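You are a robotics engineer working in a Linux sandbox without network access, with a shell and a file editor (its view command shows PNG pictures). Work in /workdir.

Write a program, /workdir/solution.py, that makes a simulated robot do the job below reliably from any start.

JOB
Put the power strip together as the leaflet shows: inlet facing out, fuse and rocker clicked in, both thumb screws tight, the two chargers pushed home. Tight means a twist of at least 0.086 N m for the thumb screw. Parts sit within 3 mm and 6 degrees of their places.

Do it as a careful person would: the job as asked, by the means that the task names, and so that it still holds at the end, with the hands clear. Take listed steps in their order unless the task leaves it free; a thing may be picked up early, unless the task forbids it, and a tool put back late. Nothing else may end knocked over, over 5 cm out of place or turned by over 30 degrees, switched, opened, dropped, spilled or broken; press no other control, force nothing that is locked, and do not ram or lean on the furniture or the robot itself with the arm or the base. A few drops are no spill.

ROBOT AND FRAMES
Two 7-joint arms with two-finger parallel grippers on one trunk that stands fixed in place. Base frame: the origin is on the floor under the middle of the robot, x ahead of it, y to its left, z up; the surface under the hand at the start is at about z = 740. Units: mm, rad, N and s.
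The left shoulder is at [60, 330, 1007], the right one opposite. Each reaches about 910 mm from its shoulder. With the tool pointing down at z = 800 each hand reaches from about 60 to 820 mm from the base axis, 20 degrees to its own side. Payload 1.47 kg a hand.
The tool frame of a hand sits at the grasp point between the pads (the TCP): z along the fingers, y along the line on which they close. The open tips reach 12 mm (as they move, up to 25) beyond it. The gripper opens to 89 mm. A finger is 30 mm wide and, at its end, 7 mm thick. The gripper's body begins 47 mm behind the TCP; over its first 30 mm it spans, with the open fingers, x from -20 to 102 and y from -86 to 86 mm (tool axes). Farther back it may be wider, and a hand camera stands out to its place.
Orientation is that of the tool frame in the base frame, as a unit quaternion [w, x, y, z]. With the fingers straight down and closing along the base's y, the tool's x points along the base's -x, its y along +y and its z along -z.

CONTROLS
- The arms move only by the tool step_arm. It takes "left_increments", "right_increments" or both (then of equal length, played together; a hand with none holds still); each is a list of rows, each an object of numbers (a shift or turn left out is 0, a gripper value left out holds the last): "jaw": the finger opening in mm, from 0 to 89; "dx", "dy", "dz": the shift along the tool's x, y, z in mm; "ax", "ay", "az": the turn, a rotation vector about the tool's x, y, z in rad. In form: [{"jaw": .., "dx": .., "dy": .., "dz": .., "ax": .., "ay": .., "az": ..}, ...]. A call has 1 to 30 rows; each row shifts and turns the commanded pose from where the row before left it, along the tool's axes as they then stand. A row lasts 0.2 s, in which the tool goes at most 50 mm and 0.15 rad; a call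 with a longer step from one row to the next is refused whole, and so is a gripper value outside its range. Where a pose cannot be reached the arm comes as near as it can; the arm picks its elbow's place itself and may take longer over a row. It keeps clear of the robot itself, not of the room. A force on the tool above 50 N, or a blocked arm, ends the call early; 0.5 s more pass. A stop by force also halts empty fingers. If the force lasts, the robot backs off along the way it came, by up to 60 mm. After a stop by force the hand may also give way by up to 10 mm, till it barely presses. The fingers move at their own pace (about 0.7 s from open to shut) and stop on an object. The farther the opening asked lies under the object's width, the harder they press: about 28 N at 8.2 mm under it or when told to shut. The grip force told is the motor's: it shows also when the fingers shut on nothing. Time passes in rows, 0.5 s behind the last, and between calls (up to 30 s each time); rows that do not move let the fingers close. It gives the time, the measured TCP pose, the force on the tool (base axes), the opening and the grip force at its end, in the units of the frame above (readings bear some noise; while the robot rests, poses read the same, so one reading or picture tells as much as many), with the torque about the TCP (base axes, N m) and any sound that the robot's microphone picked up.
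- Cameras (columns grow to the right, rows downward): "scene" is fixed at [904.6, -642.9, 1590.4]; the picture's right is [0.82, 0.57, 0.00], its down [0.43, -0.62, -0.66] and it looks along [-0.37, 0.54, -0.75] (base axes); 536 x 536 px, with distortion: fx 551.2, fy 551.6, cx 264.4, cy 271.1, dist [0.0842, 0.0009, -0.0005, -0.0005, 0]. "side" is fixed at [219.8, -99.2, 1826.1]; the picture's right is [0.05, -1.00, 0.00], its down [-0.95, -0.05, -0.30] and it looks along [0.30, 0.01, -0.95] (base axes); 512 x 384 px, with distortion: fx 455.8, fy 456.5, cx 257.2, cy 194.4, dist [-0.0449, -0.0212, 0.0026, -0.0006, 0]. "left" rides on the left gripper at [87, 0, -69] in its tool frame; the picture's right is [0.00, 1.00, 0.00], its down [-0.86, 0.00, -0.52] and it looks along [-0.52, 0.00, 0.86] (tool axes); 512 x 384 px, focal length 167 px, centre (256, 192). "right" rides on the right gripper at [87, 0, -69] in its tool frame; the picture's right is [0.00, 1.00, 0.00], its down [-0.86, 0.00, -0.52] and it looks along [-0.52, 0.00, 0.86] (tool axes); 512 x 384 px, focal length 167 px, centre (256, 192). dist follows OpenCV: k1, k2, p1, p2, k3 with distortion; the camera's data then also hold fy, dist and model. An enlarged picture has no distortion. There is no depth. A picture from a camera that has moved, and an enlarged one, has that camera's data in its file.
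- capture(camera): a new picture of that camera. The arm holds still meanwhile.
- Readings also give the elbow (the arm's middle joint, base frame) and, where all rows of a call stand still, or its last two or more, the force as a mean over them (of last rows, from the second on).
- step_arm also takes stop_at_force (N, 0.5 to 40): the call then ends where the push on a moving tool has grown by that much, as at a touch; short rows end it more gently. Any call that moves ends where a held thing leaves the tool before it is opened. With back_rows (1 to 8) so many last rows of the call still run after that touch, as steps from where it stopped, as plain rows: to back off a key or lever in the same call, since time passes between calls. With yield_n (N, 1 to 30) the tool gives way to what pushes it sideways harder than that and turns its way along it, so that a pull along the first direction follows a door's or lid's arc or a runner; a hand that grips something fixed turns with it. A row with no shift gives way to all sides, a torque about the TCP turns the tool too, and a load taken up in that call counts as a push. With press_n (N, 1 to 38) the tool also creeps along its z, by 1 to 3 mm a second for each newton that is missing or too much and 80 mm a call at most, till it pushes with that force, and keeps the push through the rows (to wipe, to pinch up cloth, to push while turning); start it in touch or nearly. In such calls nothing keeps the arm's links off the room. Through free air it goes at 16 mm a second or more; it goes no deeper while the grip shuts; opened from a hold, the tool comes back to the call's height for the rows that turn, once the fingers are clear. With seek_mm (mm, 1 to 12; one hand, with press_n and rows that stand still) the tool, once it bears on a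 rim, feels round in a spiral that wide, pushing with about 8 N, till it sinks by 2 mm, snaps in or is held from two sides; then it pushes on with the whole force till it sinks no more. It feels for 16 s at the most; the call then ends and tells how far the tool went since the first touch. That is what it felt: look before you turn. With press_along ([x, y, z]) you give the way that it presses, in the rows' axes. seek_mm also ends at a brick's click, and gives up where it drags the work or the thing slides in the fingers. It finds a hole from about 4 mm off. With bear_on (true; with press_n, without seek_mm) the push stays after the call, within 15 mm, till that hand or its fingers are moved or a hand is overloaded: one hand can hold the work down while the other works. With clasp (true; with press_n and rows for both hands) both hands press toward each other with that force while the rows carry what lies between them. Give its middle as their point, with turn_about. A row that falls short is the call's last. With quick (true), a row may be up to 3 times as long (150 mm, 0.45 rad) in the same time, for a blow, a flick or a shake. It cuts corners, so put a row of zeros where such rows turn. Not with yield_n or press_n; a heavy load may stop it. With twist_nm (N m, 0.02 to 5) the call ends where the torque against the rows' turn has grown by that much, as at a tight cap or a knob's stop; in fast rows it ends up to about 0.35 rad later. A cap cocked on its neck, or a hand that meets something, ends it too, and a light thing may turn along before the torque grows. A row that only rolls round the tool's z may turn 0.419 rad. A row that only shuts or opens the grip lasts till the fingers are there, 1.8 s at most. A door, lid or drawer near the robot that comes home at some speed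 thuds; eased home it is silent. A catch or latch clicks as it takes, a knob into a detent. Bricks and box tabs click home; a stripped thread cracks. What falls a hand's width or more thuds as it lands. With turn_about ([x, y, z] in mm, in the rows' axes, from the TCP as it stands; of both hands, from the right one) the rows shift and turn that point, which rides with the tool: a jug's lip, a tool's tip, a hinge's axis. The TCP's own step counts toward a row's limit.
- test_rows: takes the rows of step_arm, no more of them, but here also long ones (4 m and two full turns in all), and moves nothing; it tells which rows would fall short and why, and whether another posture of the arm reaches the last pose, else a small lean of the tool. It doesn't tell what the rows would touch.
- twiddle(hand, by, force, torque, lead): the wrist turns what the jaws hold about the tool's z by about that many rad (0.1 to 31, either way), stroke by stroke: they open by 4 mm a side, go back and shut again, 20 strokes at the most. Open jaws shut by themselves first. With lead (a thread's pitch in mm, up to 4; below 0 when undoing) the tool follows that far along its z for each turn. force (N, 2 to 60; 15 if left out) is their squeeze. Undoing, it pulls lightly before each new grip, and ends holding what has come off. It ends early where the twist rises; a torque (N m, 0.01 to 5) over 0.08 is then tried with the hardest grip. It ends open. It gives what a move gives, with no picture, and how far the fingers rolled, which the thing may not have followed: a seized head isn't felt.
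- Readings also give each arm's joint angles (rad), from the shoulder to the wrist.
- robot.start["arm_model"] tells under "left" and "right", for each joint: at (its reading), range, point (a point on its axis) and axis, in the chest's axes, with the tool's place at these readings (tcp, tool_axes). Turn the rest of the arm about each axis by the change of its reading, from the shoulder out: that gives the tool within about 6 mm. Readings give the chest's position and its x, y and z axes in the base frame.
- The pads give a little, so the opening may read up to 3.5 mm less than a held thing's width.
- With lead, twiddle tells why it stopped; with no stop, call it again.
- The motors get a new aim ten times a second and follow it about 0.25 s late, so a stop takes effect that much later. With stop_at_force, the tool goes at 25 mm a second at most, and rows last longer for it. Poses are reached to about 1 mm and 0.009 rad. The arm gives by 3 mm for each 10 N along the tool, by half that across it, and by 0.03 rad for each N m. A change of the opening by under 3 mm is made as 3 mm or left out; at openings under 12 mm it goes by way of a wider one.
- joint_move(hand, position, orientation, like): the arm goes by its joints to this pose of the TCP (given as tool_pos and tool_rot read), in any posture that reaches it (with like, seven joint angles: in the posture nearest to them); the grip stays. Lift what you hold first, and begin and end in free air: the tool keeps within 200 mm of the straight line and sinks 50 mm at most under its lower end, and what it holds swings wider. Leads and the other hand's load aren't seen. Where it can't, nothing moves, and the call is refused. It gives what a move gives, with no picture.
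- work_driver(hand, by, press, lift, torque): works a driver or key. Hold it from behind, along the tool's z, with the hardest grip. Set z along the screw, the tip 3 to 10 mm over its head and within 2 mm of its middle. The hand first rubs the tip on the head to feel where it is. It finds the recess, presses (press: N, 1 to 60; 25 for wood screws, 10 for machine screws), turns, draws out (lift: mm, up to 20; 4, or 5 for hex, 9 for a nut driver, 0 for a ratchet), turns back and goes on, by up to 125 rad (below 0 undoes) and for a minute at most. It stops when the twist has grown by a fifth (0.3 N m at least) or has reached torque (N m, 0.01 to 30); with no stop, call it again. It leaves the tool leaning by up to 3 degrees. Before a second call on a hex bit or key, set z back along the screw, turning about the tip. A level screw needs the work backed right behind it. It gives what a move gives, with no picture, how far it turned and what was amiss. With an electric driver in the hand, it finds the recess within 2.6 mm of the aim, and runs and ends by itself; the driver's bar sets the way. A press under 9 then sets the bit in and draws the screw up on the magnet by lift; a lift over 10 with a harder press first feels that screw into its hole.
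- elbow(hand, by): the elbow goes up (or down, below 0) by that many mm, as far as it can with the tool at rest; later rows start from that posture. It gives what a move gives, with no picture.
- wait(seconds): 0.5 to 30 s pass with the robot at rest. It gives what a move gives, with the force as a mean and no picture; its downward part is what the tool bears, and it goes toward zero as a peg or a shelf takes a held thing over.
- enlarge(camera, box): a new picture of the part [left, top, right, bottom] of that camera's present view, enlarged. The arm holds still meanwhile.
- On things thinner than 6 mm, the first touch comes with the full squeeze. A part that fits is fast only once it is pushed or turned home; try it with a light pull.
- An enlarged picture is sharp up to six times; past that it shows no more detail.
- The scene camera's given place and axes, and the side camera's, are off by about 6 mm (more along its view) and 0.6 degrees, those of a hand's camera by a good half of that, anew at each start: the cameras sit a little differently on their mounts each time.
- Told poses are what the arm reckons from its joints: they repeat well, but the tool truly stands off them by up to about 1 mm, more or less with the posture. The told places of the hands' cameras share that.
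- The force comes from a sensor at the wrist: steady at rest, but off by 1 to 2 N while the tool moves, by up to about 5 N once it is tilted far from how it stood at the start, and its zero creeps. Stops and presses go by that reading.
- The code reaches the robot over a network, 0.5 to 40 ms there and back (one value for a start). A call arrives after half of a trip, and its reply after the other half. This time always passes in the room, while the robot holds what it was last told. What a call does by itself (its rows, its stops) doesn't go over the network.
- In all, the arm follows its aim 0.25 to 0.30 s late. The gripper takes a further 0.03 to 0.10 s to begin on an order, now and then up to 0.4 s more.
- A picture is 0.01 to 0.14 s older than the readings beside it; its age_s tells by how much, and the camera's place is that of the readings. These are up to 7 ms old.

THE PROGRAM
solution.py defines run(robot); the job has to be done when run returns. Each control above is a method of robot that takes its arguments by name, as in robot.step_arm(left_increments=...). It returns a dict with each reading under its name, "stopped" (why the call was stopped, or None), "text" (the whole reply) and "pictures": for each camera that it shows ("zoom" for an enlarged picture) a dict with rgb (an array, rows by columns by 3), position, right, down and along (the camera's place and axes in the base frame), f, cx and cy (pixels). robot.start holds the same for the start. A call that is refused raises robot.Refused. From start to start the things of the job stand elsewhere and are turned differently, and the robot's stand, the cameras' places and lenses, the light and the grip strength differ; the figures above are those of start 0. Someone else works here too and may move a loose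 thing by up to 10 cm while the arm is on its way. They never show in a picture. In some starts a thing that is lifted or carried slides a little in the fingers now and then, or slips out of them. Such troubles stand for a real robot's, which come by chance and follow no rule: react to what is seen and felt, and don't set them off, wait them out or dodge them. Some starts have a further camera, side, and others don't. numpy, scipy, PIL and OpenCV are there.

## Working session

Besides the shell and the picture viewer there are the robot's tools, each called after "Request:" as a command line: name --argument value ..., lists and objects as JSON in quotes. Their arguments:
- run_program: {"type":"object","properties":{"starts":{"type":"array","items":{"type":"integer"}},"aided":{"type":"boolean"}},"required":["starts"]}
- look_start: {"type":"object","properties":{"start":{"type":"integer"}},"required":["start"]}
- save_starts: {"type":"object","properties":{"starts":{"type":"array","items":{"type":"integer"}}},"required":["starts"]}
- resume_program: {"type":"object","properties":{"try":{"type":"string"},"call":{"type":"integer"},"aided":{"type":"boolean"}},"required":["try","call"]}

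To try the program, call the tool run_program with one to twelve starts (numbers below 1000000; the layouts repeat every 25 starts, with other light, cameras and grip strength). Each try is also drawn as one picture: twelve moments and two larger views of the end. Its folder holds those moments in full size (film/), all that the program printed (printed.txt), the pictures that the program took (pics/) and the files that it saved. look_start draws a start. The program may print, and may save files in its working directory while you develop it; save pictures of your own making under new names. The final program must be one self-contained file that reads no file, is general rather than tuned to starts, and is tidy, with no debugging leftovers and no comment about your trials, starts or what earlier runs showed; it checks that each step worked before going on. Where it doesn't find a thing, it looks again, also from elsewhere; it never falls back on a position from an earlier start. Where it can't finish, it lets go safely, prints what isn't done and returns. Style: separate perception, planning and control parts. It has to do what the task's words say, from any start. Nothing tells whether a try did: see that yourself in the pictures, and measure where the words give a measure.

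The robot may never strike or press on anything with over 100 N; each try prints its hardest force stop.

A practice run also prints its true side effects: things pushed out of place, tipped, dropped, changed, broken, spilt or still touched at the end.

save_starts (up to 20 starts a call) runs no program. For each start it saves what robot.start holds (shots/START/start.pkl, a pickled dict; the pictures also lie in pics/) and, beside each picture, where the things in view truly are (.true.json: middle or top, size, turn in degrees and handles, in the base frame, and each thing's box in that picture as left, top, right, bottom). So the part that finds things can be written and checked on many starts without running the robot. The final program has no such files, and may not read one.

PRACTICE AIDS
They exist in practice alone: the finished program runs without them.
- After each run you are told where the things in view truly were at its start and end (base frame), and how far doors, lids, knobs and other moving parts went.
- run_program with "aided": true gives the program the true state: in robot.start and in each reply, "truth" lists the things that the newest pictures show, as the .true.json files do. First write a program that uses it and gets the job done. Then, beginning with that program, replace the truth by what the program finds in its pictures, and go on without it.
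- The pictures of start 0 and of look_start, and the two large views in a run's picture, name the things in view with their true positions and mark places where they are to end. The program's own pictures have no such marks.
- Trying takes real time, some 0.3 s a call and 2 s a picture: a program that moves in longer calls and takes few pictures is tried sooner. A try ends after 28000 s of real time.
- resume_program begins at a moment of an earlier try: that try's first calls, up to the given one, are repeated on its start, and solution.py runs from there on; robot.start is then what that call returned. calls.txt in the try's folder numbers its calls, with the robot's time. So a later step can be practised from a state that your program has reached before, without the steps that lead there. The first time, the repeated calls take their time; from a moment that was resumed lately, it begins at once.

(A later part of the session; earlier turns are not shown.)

View /workdir/v/a.png

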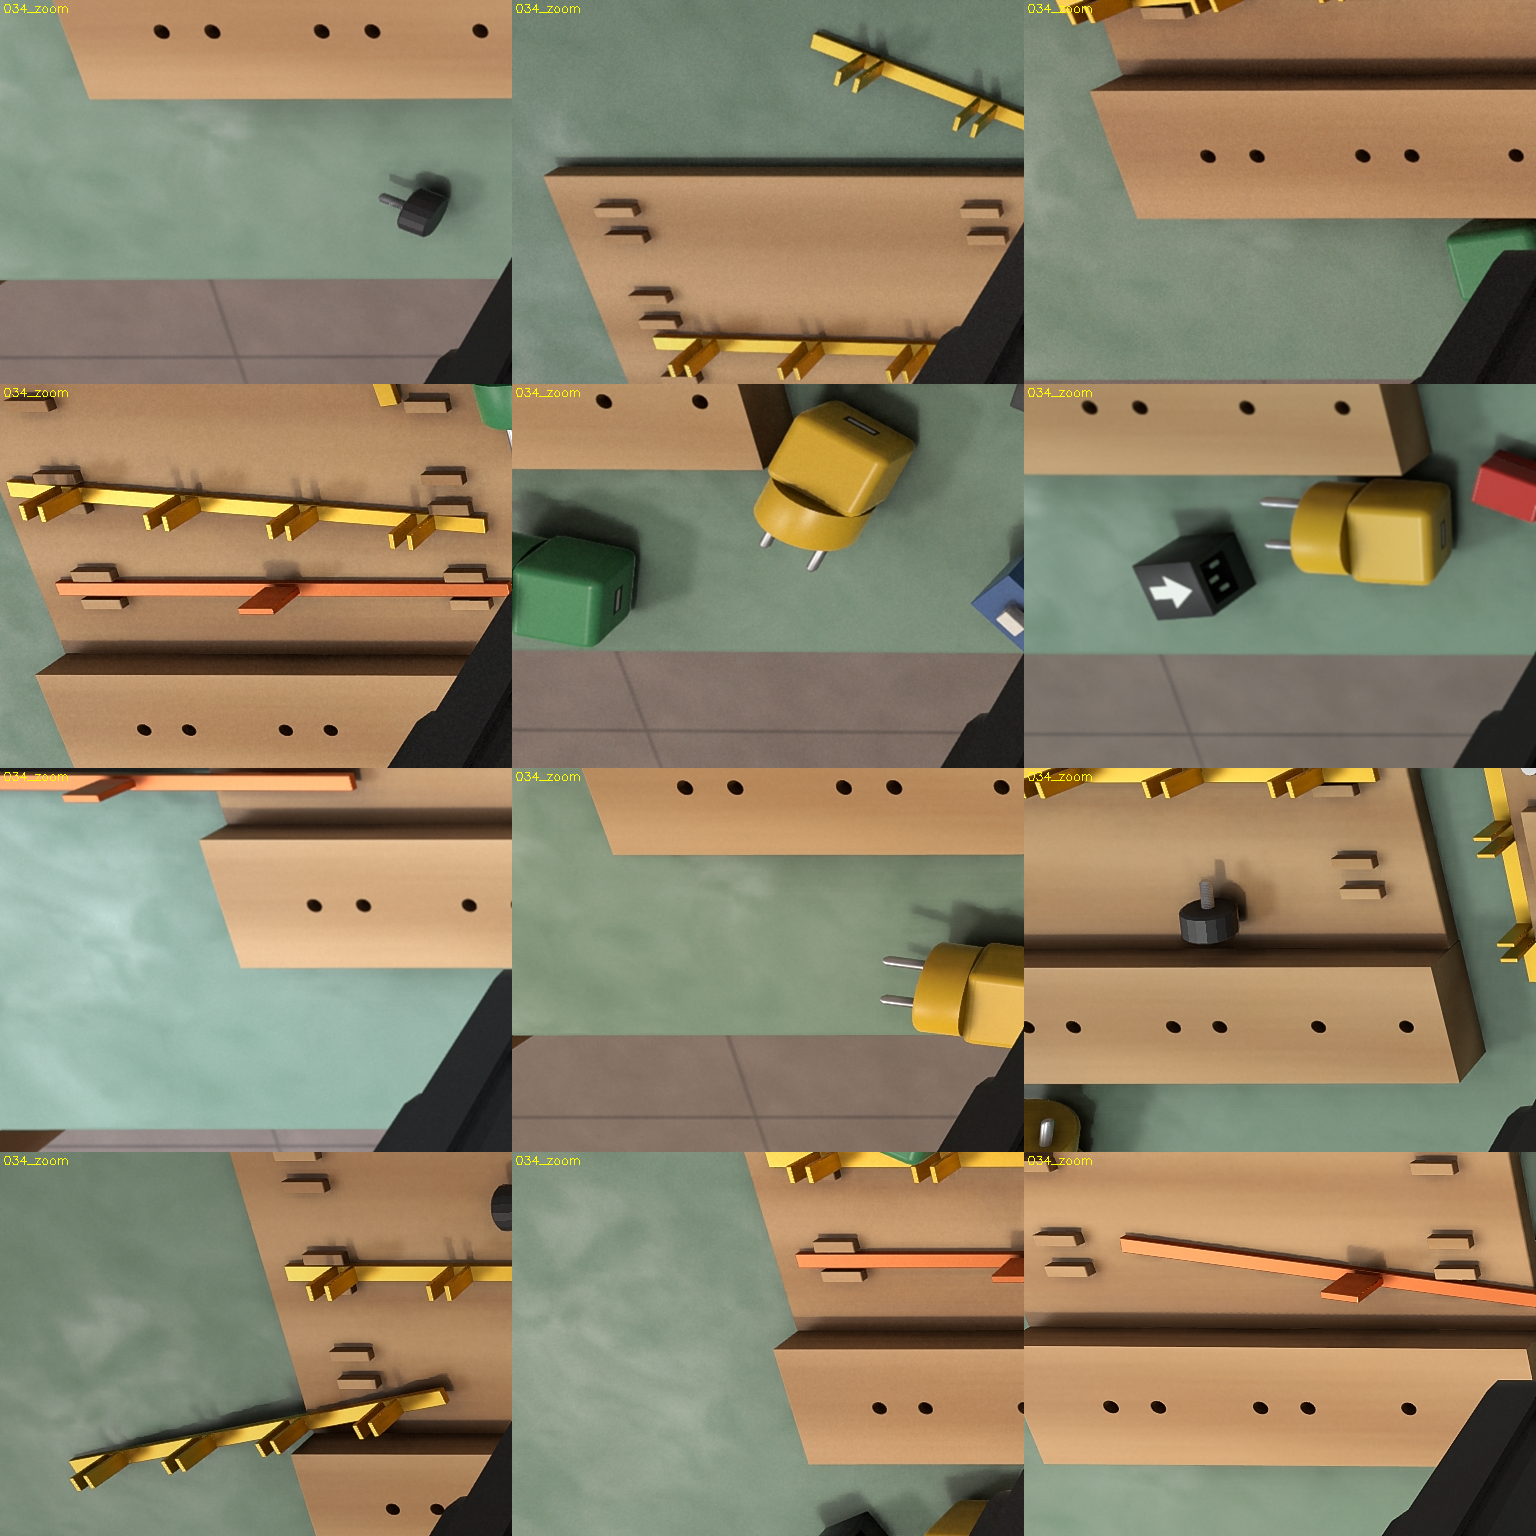

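```bash
cd /workdir && ls -la . src dev exp d1 | head -100
```

```text
.:
total 96
drwxr-xr-x 11 agent agent  4096 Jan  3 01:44 .
drwxr-xr-x 22 root  root   4096 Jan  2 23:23 ..
drwxr-xr-x  2 agent agent  4096 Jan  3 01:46 d1
drwxr-xr-x  2 agent agent  4096 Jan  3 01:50 dev
drwxr-xr-x  2 agent agent  4096 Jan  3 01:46 exp
-rw-r--r--  1 agent agent   636 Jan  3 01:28 mont.py
drwxr-xr-x  2 agent agent  4096 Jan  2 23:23 pics
drwxr-xr-x 17 agent agent  4096 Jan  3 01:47 runs
drwxr-xr-x 27 agent agent  4096 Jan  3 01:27 shots
-rw-r--r--  1 agent agent  6480 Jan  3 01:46 solution.py
drwxr-xr-x  2 agent agent  4096 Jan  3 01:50 src
drwxr-xr-x  3 agent agent  4096 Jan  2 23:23 start0
-rw-r--r--  1 agent agent   697 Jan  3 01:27 summ.py
-rw-r--r--  1 agent agent 29278 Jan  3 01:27 summ.txt
drwxr-xr-x  2 agent agent  4096 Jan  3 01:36 v

d1:
total 51912
drwxr-xr-x  2 agent agent     4096 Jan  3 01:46 .
drwxr-xr-x 11 agent agent     4096 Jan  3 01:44 ..
-rw-r--r--  1 agent agent   296869 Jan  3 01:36 0.png
-rw-r--r--  1 agent agent   336858 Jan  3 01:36 1.png
-rw-r--r--  1 agent agent   342100 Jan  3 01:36 10.png
-rw-r--r--  1 agent agent   349577 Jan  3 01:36 11.png
-rw-r--r--  1 agent agent   346567 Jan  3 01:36 12.png
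-rw-r--r--  1 agent agent   285294 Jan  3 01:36 13.png
-rw-r--r--  1 agent agent   277897 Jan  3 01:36 14.png
-rw-r--r--  1 agent agent   286651 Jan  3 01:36 15.png
-rw-r--r--  1 agent agent   285131 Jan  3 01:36 16.png
-rw-r--r--  1 agent agent   279546 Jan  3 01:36 17.png
-rw-r--r--  1 agent agent   282771 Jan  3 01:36 18.png
-rw-r--r--  1 agent agent   290813 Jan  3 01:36 19.png
-rw-r--r--  1 agent agent   334872 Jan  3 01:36 2.png
-rw-r--r--  1 agent agent   281859 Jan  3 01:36 20.png
-rw-r--r--  1 agent agent   284542 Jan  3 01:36 21.png
-rw-r--r--  1 agent agent   282280 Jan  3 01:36 22.png
-rw-r--r--  1 agent agent   287674 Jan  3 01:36 23.png
-rw-r--r--  1 agent agent   295315 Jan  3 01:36 24.png
-rw-r--r--  1 agent agent   285315 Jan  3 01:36 25.png
-rw-r--r--  1 agent agent   292868 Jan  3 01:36 26.png
-rw-r--r--  1 agent agent   296207 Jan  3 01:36 27.png
-rw-r--r--  1 agent agent   294530 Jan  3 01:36 28.png
-rw-r--r--  1 agent agent   290206 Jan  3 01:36 29.png
-rw-r--r--  1 agent agent   329495 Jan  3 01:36 3.png
-rw-r--r--  1 agent agent   271112 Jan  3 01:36 30.png
-rw-r--r--  1 agent agent   263719 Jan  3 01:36 31.png
-rw-r--r--  1 agent agent   273635 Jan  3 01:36 32.png
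-rw-r--r--  1 agent agent   268228 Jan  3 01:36 33.png
-rw-r--r--  1 agent agent   263150 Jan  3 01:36 34.png
-rw-r--r--  1 agent agent   267925 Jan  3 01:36 35.png
-rw-r--r--  1 agent agent   260564 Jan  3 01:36 36.png
-rw-r--r--  1 agent agent   282851 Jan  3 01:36 37.png
-rw-r--r--  1 agent agent   271287 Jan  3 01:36 38.png
-rw-r--r--  1 agent agent   262463 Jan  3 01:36 39.png
-rw-r--r--  1 agent agent   281361 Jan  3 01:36 4.png
-rw-r--r--  1 agent agent   264591 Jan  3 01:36 40.png
-rw-r--r--  1 agent agent   288539 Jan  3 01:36 41.png
-rw-r--r--  1 agent agent   273683 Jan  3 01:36 42.png
-rw-r--r--  1 agent agent   296314 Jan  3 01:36 43.png
-rw-r--r--  1 agent agent   276646 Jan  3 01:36 44.png
-rw-r--r--  1 agent agent   336201 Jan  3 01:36 45.png
-rw-r--r--  1 agent agent   273498 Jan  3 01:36 46.png
-rw-r--r--  1 agent agent   260951 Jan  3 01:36 47.png
-rw-r--r--  1 agent agent   287121 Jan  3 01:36 48.png
-rw-r--r--  1 agent agent   282441 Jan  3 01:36 49.png
-rw-r--r--  1 agent agent   351606 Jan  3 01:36 5.png
-rw-r--r--  1 agent agent   296228 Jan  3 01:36 50.png
-rw-r--r--  1 agent agent   284018 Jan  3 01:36 51.png
-rw-r--r--  1 agent agent   336834 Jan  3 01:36 52.png
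-rw-r--r--  1 agent agent   270504 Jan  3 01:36 53.png
-rw-r--r--  1 agent agent   265387 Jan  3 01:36 54.png
-rw-r--r--  1 agent agent   270345 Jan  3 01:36 55.png
-rw-r--r--  1 agent agent   277545 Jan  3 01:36 56.png
-rw-r--r--  1 agent agent   290046 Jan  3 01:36 57.png
-rw-r--r--  1 agent agent   275617 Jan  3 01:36 58.png
-rw-r--r--  1 agent agent   319624 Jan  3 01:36 59.png
-rw-r--r--  1 agent agent   342982 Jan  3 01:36 6.png
-rw-r--r--  1 agent agent   345944 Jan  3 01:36 7.png
-rw-r--r--  1 agent agent   280602 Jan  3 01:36 8.png
-rw-r--r--  1 agent agent   355665 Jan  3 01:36 9.png
-rw-r--r--  1 agent agent     1938 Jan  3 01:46 base.pkl
-rw-r--r--  1 agent agent 35436329 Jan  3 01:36 shots.pkl

dev:
total 44
drwxr-xr-x  2 agent agent 4096 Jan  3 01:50 .
drwxr-xr-x 11 agent agent 4096 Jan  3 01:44 ..
-rw-r--r--  1 agent agent  492 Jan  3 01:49 data.py
-rw-r--r--  1 agent agent 5189 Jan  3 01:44 fit0.py
-rw-r--r--  1 agent agent 3257 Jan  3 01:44 m_base.py
-rw-r--r--  1 agent agent 5579 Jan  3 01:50 m_parts.py
-rw-r--r--  1 agent agent 5803 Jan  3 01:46 mini.py
-rw-r--r--  1 agent agent 2177 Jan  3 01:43 tri.py

exp:
total 20
drwxr-xr-x  2 agent agent 4096 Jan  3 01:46 .
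```

```bash
cd /workdir && cat src/00_head.py src/10_shape.py src/30_vision.py
```

```text
"""Assembles the power strip in the order of its leaflet.

Models      the shapes of the parts, the fixtures and the hand, and where each part belongs
Perception  finds things by colour in the hand cameras' pictures and fits the models to their edges
Planning    chooses hand, grip and posture, with stops on the table where one grip won't do
Control     guarded moves, and picking, seating, pressing and screwing, each with its checks

Lengths are in mm and angles in rad. A pose is a 4 x 4 matrix, in the base frame unless told otherwise.
"""
import itertools
from dataclasses import dataclass, field

import cv2
import numpy as np
from scipy.optimize import least_squares
from scipy.spatial.transform import Rotation

HANDS = ("left", "right")
X, Y, Z = np.eye(3)
DEG = np.pi / 180


# ======================================================================================================================
# Geometry
# ======================================================================================================================

def turn(vector):
    """The rotation matrix of a rotation vector."""
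    return cv2.Rodrigues(np.asarray(vector, float))[0]


def turn_vector(matrix):
    return Rotation.from_matrix(matrix).as_rotvec()


def frame(rotation=None, origin=(0, 0, 0)):
    pose = np.eye(4)
    if rotation is not None:
        pose[:3, :3] = rotation
    pose[:3, 3] = origin
    return pose


def inverse(pose):
    return frame(pose[:3, :3].T, -pose[:3, :3].T @ pose[:3, 3])


def carry(pose, points):
    """Points given in a pose's own axes, as seen from outside."""
    return np.asarray(points) @ pose[:3, :3].T + pose[:3, 3]


def shifted(pose, by):
    return frame(pose[:3, :3], pose[:3, 3] + by)


def swung(pose, vector, pivot):
    """The pose turned by a rotation vector about a point."""
    rotation = turn(vector)
    return frame(rotation, pivot - rotation @ pivot) @ pose


def nudged(pose, step):
    """The pose shifted by step[:3] and turned about its origin by step[3:]."""
    return frame(turn(step[3:]) @ pose[:3, :3], pose[:3, 3] + step[:3])


def offset(pose, origin):
    """The step that nudges origin into pose."""
    return np.r_[pose[:3, 3] - origin[:3, 3], turn_vector(pose[:3, :3] @ origin[:3, :3].T)]


def length(vectors):
    return np.linalg.norm(vectors, axis=-1)


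def unit(vectors):
    return vectors / np.maximum(length(vectors), 1e-9)[..., None]


def dot(a, b):
    return (a * b).sum(-1)


def heading(vector):
    return np.arctan2(vector[1], vector[0])


def spread(low, high, spacing):
    """The middles of equal pieces, no longer than spacing, of a range."""
    count = max(1, int(np.ceil((high - low) / spacing)))
    return low + (np.arange(count) + 0.5) * (high - low) / count


# ======================================================================================================================
# Models
# ======================================================================================================================

@dataclass
class Solid:
    """A box or an upright cylinder. A hollow one is cut out of the solid that it lies in."""
    low: np.ndarray
    high: np.ndarray
    colour: str
    round: bool = False
    hollow: bool = False
    bevel: float = 0.0


def box(x, y, z, colour, **more):
    """Each extent is a range, or a half size about zero."""
    ranges = np.array([sorted(e) if np.ndim(e) else (-e, e) for e in (x, y, z)], float)
    return Solid(ranges[:, 0], ranges[:, 1], colour, **more)


def rod(x, y, radius, z, colour, **more):
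    return box(around(x, radius), around(y, radius), z, colour, round=True, **more)


def around(middle, half):
    return middle - half, middle + half


class Shape:
    """A union of solids, with samples of its edges and of its faces."""

    def __init__(self, solids, spacing, print_outline=()):
        self.solids = solids
        low = np.array([s.low + 0.3 * s.bevel for s in solids])
        high = np.array([s.high - 0.3 * s.bevel for s in solids])
        self.middles, self.halves = (low + high) / 2, (high - low) / 2
        self.round = np.array([s.round for s in solids])
        self.signs = np.array([-1 if s.hollow else 1 for s in solids])
        self.low, self.high = np.min([s.low for s in solids], 0), np.max([s.high for s in solids], 0)
        self.corners = np.array(list(itertools.product(*zip(self.low, self.high))))
        self.radius = length(self.corners).max()
        self._sample_edges(spacing, np.array(print_outline))
        self._sample_faces(2 * spacing)

    def _sample_edges(self, spacing, outline):
        """Each sample has a point, a tangent, the normals of its two faces and the radius it is rounded by."""
        rows = []
        for solid in self.solids:
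            middle, half = (solid.low + solid.high) / 2, (solid.high - solid.low) / 2
            bevel = half[0] if solid.round else solid.bevel
            for i, j, k in ((2, 0, 1),) if solid.round else ((0, 1, 2), (1, 2, 0), (2, 0, 1)):
                for a, b in itertools.product((1, -1), repeat=2) if not (solid.hollow and bevel) else ():
                    tangent, first, second = np.eye(3)[[i, j, k]] * [[1], [a], [b]]
                    corner = middle + first * (half[j] - bevel) + second * (half[k] - bevel)
                    rows += [np.r_[corner + s * tangent, tangent, first, second, bevel]
                             for s in spread(solid.bevel - half[i], half[i] - solid.bevel, spacing)]
            for angle in spread(0, 2 * np.pi, min(spacing / half[0], 0.5)) if solid.round else ():
                out = np.array([np.cos(angle), np.sin(angle), 0])
                rows += [np.r_[middle + half * (out + cap), np.cross(Z, out), out, cap, 0] for cap in (Z, -Z)]
        rows = np.array(rows)
        quarters = np.array([self.colour_at(rows[:, :3] + 0.07 * (a * rows[:, 6:9] + b * rows[:, 9:12]))
                             for a, b in itertools.product((1, -1), repeat=2)])
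        filled = (quarters != "").sum(0)
        two_colours = np.array([len(set(colours) - {""}) > 1 for colours in quarters.T])
        rows = list(rows[(rows[:, 12] > 0) | (filled == 1) | (two_colours & (filled < 4))])
        for start, end in zip(outline, np.roll(outline, -1, 0)):
            rows += [np.r_[start + s * unit(end - start), unit(end - start), Z, Z, 0]
                     for s in spread(0, length(end - start), spacing)]
        self.edges = np.array(rows)

    def _sample_faces(self, spacing):
        rows = []
        for solid in self.solids:
            middle, half = (solid.low + solid.high) / 2, (solid.high - solid.low) / 2
            sign = -1 if solid.hollow else 1
            for i, side in itertools.product((2,) if solid.round else range(3), (1, -1)):
                steps = [[side * half[k]] if k == i else spread(solid.bevel - half[k], half[k] - solid.bevel, spacing)
                         for k in range(3)]
                rows += [np.r_[middle + p, sign * side * np.eye(3)[i], 0.3 * solid.bevel]
                         for p in itertools.product(*steps) if not solid.round or length(p[:2]) < 0.9 * half[0]]
            for angle in spread(0, 2 * np.pi, min(spacing / half[0], 0.8)) if solid.round else ():
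                out = np.array([np.cos(angle), np.sin(angle), 0])
                rows += [np.r_[middle + half * out + z * Z, sign * out, 0] for z in spread(-half[2], half[2], spacing)]
        rows = np.array(rows)
        colours = self.colour_at(rows[:, :3] - (0.05 + rows[:, 6:]) * rows[:, 3:6])
        bare = (colours != "") & (self.colour_at(rows[:, :3] + 0.05 * rows[:, 3:6]) == "")
        self.faces, self.normals, self.colours = rows[bare, :3], rows[bare, 3:6], colours[bare]

    def colour_at(self, points):
        """The colour of the material at each point, "" in the air."""
        scaled = np.abs(points[:, None] - self.middles) / self.halves
        inside = (scaled.max(2) < 1) & (~self.round | (length(scaled[..., :2]) < 1))
        names = np.array([s.colour for s in self.solids])
        return np.where(inside @ self.signs > 0, names[(inside & (self.signs > 0)).argmax(1)], "")

    def hides(self, points, eye, grown=0.0):
        """Whether material, grown by so much, lies between each point and the eye."""
        halves = np.maximum(self.halves + grown * self.signs[:, None], 0.01)
        start = ((eye - self.middles) / halves).astype(np.float32)
        way = ((points - eye)[:, None] / halves).astype(np.float32) + 1e-9
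        enter, leave = (-np.sign(way) - start) / way, (np.sign(way) - start) / way
        enter, leave = np.maximum(enter.max(2), 0), np.minimum(leave.min(2), 1)
        if self.round.any():
            start, way = start[self.round, :2], way[:, self.round, :2]
            nearest = -dot(start, way) / dot(way, way)
            miss = start + nearest[..., None] * way
            half_chord = np.sqrt(np.maximum(1 - dot(miss, miss), 0) / dot(way, way))
            enter[:, self.round] = np.maximum(enter[:, self.round], nearest - half_chord)
            leave[:, self.round] = np.minimum(leave[:, self.round], nearest + half_chord)
        return np.maximum(leave - enter, 0) @ self.signs * length(points - eye) > 0.1

    def edges_seen_from(self, eye):
        """Points and tangents of the sharp edges and of the rounded ones' outlines, and their indices."""
        points, tangents, first, second = np.split(self.edges[:, :12], 4, axis=1)
        bevel, sight = self.edges[:, 12], eye - points
        out = unit(np.cross(tangents, sight))
        points = points + out * (bevel * np.sign(dot(out, first + second)))[:, None]
        index = np.flatnonzero((bevel == 0) | (dot(first, sight) * dot(second, sight) < 0))
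        index = index[~self.hides(points[index], eye, -0.01)]
        return points[index], tangents[index], index

    def faces_seen_from(self, eye):
        index = np.flatnonzero(dot(self.normals, unit(eye - self.faces)) > 0.25)
        index = index[~self.hides(self.faces[index], eye, -0.01)]
        return self.faces[index], self.colours[index]


# ======================================================================================================================
# Perception
# ======================================================================================================================

EDGE_DIRECTIONS = 8


@dataclass
class Estimate:
    """A pose, the covariance of a nudge of it, and how well the picture bears it out (0 to 1)."""
    pose: np.ndarray
    covariance: np.ndarray
    edges: float = 0.0
    colour: float = 0.0
    seen: float = 0.0

    @property
    def score(self):
        return self.edges * (0.25 + 0.75 * self.colour)


def covariance_of(shift, degrees):
    return np.diag(np.r_[shift * np.ones(3), np.multiply(degrees, DEG) * np.ones(3)] ** 2)


class Picture:
    """A hand camera's picture, its geometry, and the edges and colours in it."""

    def __init__(self, raw, mount_error, balance):
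        self.rgb, self.balance = np.ascontiguousarray(raw["rgb"]), balance
        self.size = np.array(self.rgb.shape[1::-1])
        self.focal, self.centre = raw["f"], np.array([raw["cx"], raw["cy"]]) - 0.5
        axes = Rotation.from_matrix(np.array([raw["right"], raw["down"], raw["along"]]).T).as_matrix()
        self.told_pose = frame(axes, raw["position"])
        self.pose = self.told_pose @ mount_error
        self.smooth = cv2.GaussianBlur(self.rgb.astype(np.float32), (0, 0), 0.8)
        self.obstacles = []
        self._masks, self._tints, self._edge_distances = {}, None, None

    @property
    def eye(self):
        return self.pose[:3, 3]

    def project(self, points):
        local = carry(inverse(self.pose), points)
        return self.centre + self.focal * local[..., :2] / np.maximum(local[..., 2:], 1)

    def on_level(self, pixels, height):
        """Where the pixels' rays reach a height."""
        slopes = (np.asarray(pixels) - self.centre) / self.focal
        rays = slopes @ self.pose[:3, :2].T + self.pose[:3, 2]
        return self.eye + rays * (height - self.eye[2]) / np.minimum(rays[..., 2:], -0.01)

    def scale_at(self, point):
        """Pixels per mm."""
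        return self.focal / max((point - self.eye) @ self.pose[:3, 2], 1)

    def contains(self, pixels, margin=3):
        return ((pixels >= margin) & (pixels < self.size - 1 - margin)).all(-1)

    def shows(self, points):
        """Whether each point is in the picture with none of the known obstacles before it."""
        shown = self.contains(self.project(points))
        for shape, pose, grown in self.obstacles:
            back = inverse(pose)
            shown[shown] = ~shape.hides(carry(back, points[shown]), carry(back, self.eye), grown)
        return shown

    def flow(self, points, pivot):
        """How the points' pixels move with a nudge about the pivot: points x 2 x 6."""
        moves = np.concatenate([np.broadcast_to(np.eye(3), (len(points), 3, 3)),
                                np.cross(np.eye(3), (points - pivot)[:, None])], 1)
        return (self.project(points[:, None] + 1e-4 * moves) - self.project(points)[:, None]).swapaxes(1, 2) * 1e4

    def outline(self, shape, pose):
        """A shape's visible edge points, their pixels and normals, and the share of its edges that they are."""
        points, tangents, _ = shape.edges_seen_from(carry(inverse(pose), self.eye))
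        ahead, points = carry(pose, points + tangents), carry(pose, points)
        pixels = self.project(points)
        along = self.project(ahead) - pixels
        across_sight = length(along) > 0.3 * self.scale_at(pose[:3, 3])
        keep = across_sight & self.shows(points)
        return points[keep], pixels[keep], unit(along[keep])[:, ::-1] * [1, -1], keep.sum() / max(across_sight.sum(), 1)

    def surface(self, shape, pose):
        points, colours = shape.faces_seen_from(carry(inverse(pose), self.eye))
        points = carry(pose, points)
        keep = self.shows(points)
        return points[keep], colours[keep]

    def edges_across(self, pixels, normals, reach):
        """Places and strengths (0 to 1) of the edges met along each normal, to a fraction of a pixel."""
        steps = np.arange(-reach - 2, reach + 3)
        grid = pixels[:, None] + steps[:, None] * normals[:, None]
        beside = (normals[:, ::-1] * [1, -1])[:, None]
        profile = sum(cv2.remap(self.smooth, (grid + k * beside).astype(np.float32), None, cv2.INTER_LINEAR,
                                borderMode=cv2.BORDER_REPLICATE) for k in (-2, 0, 2)) / 3
        slope = length(profile[:, 2:] - profile[:, :-2]) / 2
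        before, at, after = slope[:, :-2], slope[:, 1:-1], slope[:, 2:]
        peak = (at >= before) & (at > after)
        places = steps[2:-2] + peak * 0.5 * (before - after) / np.minimum(before - 2 * at + after, -1e-6)
        return places, peak * at ** 2 / (at ** 2 + 40)

    @property
    def edge_distances(self):
        """For each direction, every pixel's distance to the nearest edge of about that direction."""
        if self._edge_distances is None:
            levels = cv2.GaussianBlur(np.sqrt(self.smooth + 8) * 40, (0, 0), 0.7)
            dx, dy = cv2.Sobel(levels, cv2.CV_32F, 1, 0), cv2.Sobel(levels, cv2.CV_32F, 0, 1)
            low = 30 + 1.5 * np.median(np.hypot(dx[::4, ::4], dy[::4, ::4]))
            rows, columns = np.nonzero(cv2.Canny(dx.astype(np.int16), dy.astype(np.int16), low, 1.5 * low,
                                                 L2gradient=True))
            doubled = np.angle(((dx[rows, columns] + 1j * dy[rows, columns]) ** 2).sum(1))
            self._edge_distances = np.empty((EDGE_DIRECTIONS, *self.rgb.shape[:2]), np.float32)
            for k in range(EDGE_DIRECTIONS):
                alike = np.cos(doubled - 2 * np.pi * k / EDGE_DIRECTIONS) > 0.68
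                blank = np.ones(self.rgb.shape[:2], np.uint8)
                blank[rows[alike], columns[alike]] = 0
                self._edge_distances[k] = np.minimum(cv2.distanceTransform(blank, cv2.DIST_L2, 3), 99)
        return self._edge_distances

    def _indices(self, pixels):
        whole = np.clip(np.rint(pixels), 0, self.size - 1).astype(np.int32)
        return whole[..., 1], whole[..., 0]

    def edge_support(self, pixels, normals, tolerance):
        """The share of the points (second last axis) that lie on edges of their own direction."""
        directions = np.rint(heading(normals.T) / np.pi * EDGE_DIRECTIONS).astype(int) % EDGE_DIRECTIONS
        distances = self.edge_distances[(directions, *self._indices(pixels))]
        return np.clip(1.5 - distances / tolerance, 0, 1).mean(-1)

    def colour_support(self, pixels, colours):
        """The share of the points (second last axis) that have their colour; small patches count for more."""
        rows, columns = self._indices(pixels)
        names, counts = np.unique(colours, return_counts=True)
        shares = [self.mask(name)[rows[..., colours == name], columns[..., colours == name]].mean(-1) for name in names]
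        return np.average(shares, axis=0, weights=np.sqrt(counts))

    @property
    def tints(self):
        """Logs of red over green, of blue over green and of the brightness, with the table as the reference."""
        if self._tints is None:
            logs = np.log(cv2.blur(self.smooth, (3, 3)) * self.balance.astype(np.float32) + 6)
            self._tints = np.dstack([logs[..., 0] - logs[..., 1], logs[..., 2] - logs[..., 1],
                                     logs.max(2) - np.float32(np.log(TABLE_RGB[1] + 6))])
        return self._tints

    def mask(self, colour):
        if colour not in self._masks:
            self._masks[colour] = COLOURS[colour](*np.moveaxis(self.tints, 2, 0))
        return self._masks[colour]


def some_of(count, most):
    """Indices of a fair sample."""
    return np.random.default_rng(0).permutation(count)[:most]


def search(picture, shape, poses, radius, plane=(X, Y), keep=3):
    """Slides each pose within a plane to where it suits the picture best, and gives the best few."""
    found = []
    for pose in poses:
        edges, pixels, normals, seen = picture.outline(shape, pose)
        faces, colours = picture.surface(shape, pose)
        if len(edges) < 8 or not len(faces):
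            continue
        e, f = some_of(len(edges), 130), some_of(len(faces), 70)
        points, count = np.vstack([edges[e], faces[f]]), len(e)
        pixels = picture.project(points).astype(np.float32)
        flows = np.array([picture.project(points + axis) - pixels for axis in plane], np.float32)
        scale, span, best = picture.scale_at(pose[:3, 3]), radius, np.zeros(2)
        while True:
            pitch = max(span / 6, 1.5 / scale)
            steps = pitch * np.arange(-np.ceil(span / pitch), np.ceil(span / pitch) + 1)
            shifts = best + np.stack(np.meshgrid(steps, steps), -1).reshape(-1, 2)
            moved = pixels + np.tensordot(shifts.astype(np.float32), flows, 1)
            scores = (picture.edge_support(moved[:, :count], normals[e], max(2.5, 0.7 * pitch * scale))
                      * (0.25 + picture.colour_support(moved[:, count:], colours[f])))
            best, span = shifts[scores.argmax()], pitch
            if pitch * scale < 2:
                break
        found.append((scores.max() * seen ** 0.25, shifted(pose, best @ plane)))
    return [pose for _, pose in sorted(found, key=lambda item: -item[0])[:keep]]


def fit(picture, shape, pose, prior, reaches=(6, 3, 2)):
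    """Draws the shape's edges onto the picture's, from a pose nearby, weighed against a prior estimate."""
    prior_weight = np.linalg.inv(prior.covariance)
    for reach in reaches:
        points, pixels, normals, seen = picture.outline(shape, pose)
        if len(points) < 8:
            return Estimate(prior.pose, prior.covariance)
        places, strengths = picture.edges_across(pixels, normals, reach)
        slopes = np.einsum("ni,nij->nj", normals, picture.flow(points, pose[:3, 3]))
        pull, step = prior_weight @ offset(prior.pose, pose), np.zeros(6)
        for blur in np.geomspace(0.5 * reach, 0.3 * reach, 4):
            odds = strengths * np.exp(-0.5 * ((places - (slopes @ step)[:, None]) / blur) ** 2)
            total = odds.sum(1) + 1e-9
            weighted = slopes.T * (total / (total + 0.3) * min(1.5, 120 / len(points)))
            weight = weighted @ slopes + prior_weight
            step = np.linalg.solve(weight, weighted @ (dot(odds, places) / total) + pull)
        pose = nudged(pose, step)
    faces, colours = picture.surface(shape, pose)
    return Estimate(pose, np.linalg.inv(weight), seen=seen,
                    edges=picture.edge_support(pixels + normals * (slopes @ step)[:, None], normals, 1.6),
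                    colour=picture.colour_support(picture.project(faces), colours) if len(faces) else 0.0)
```

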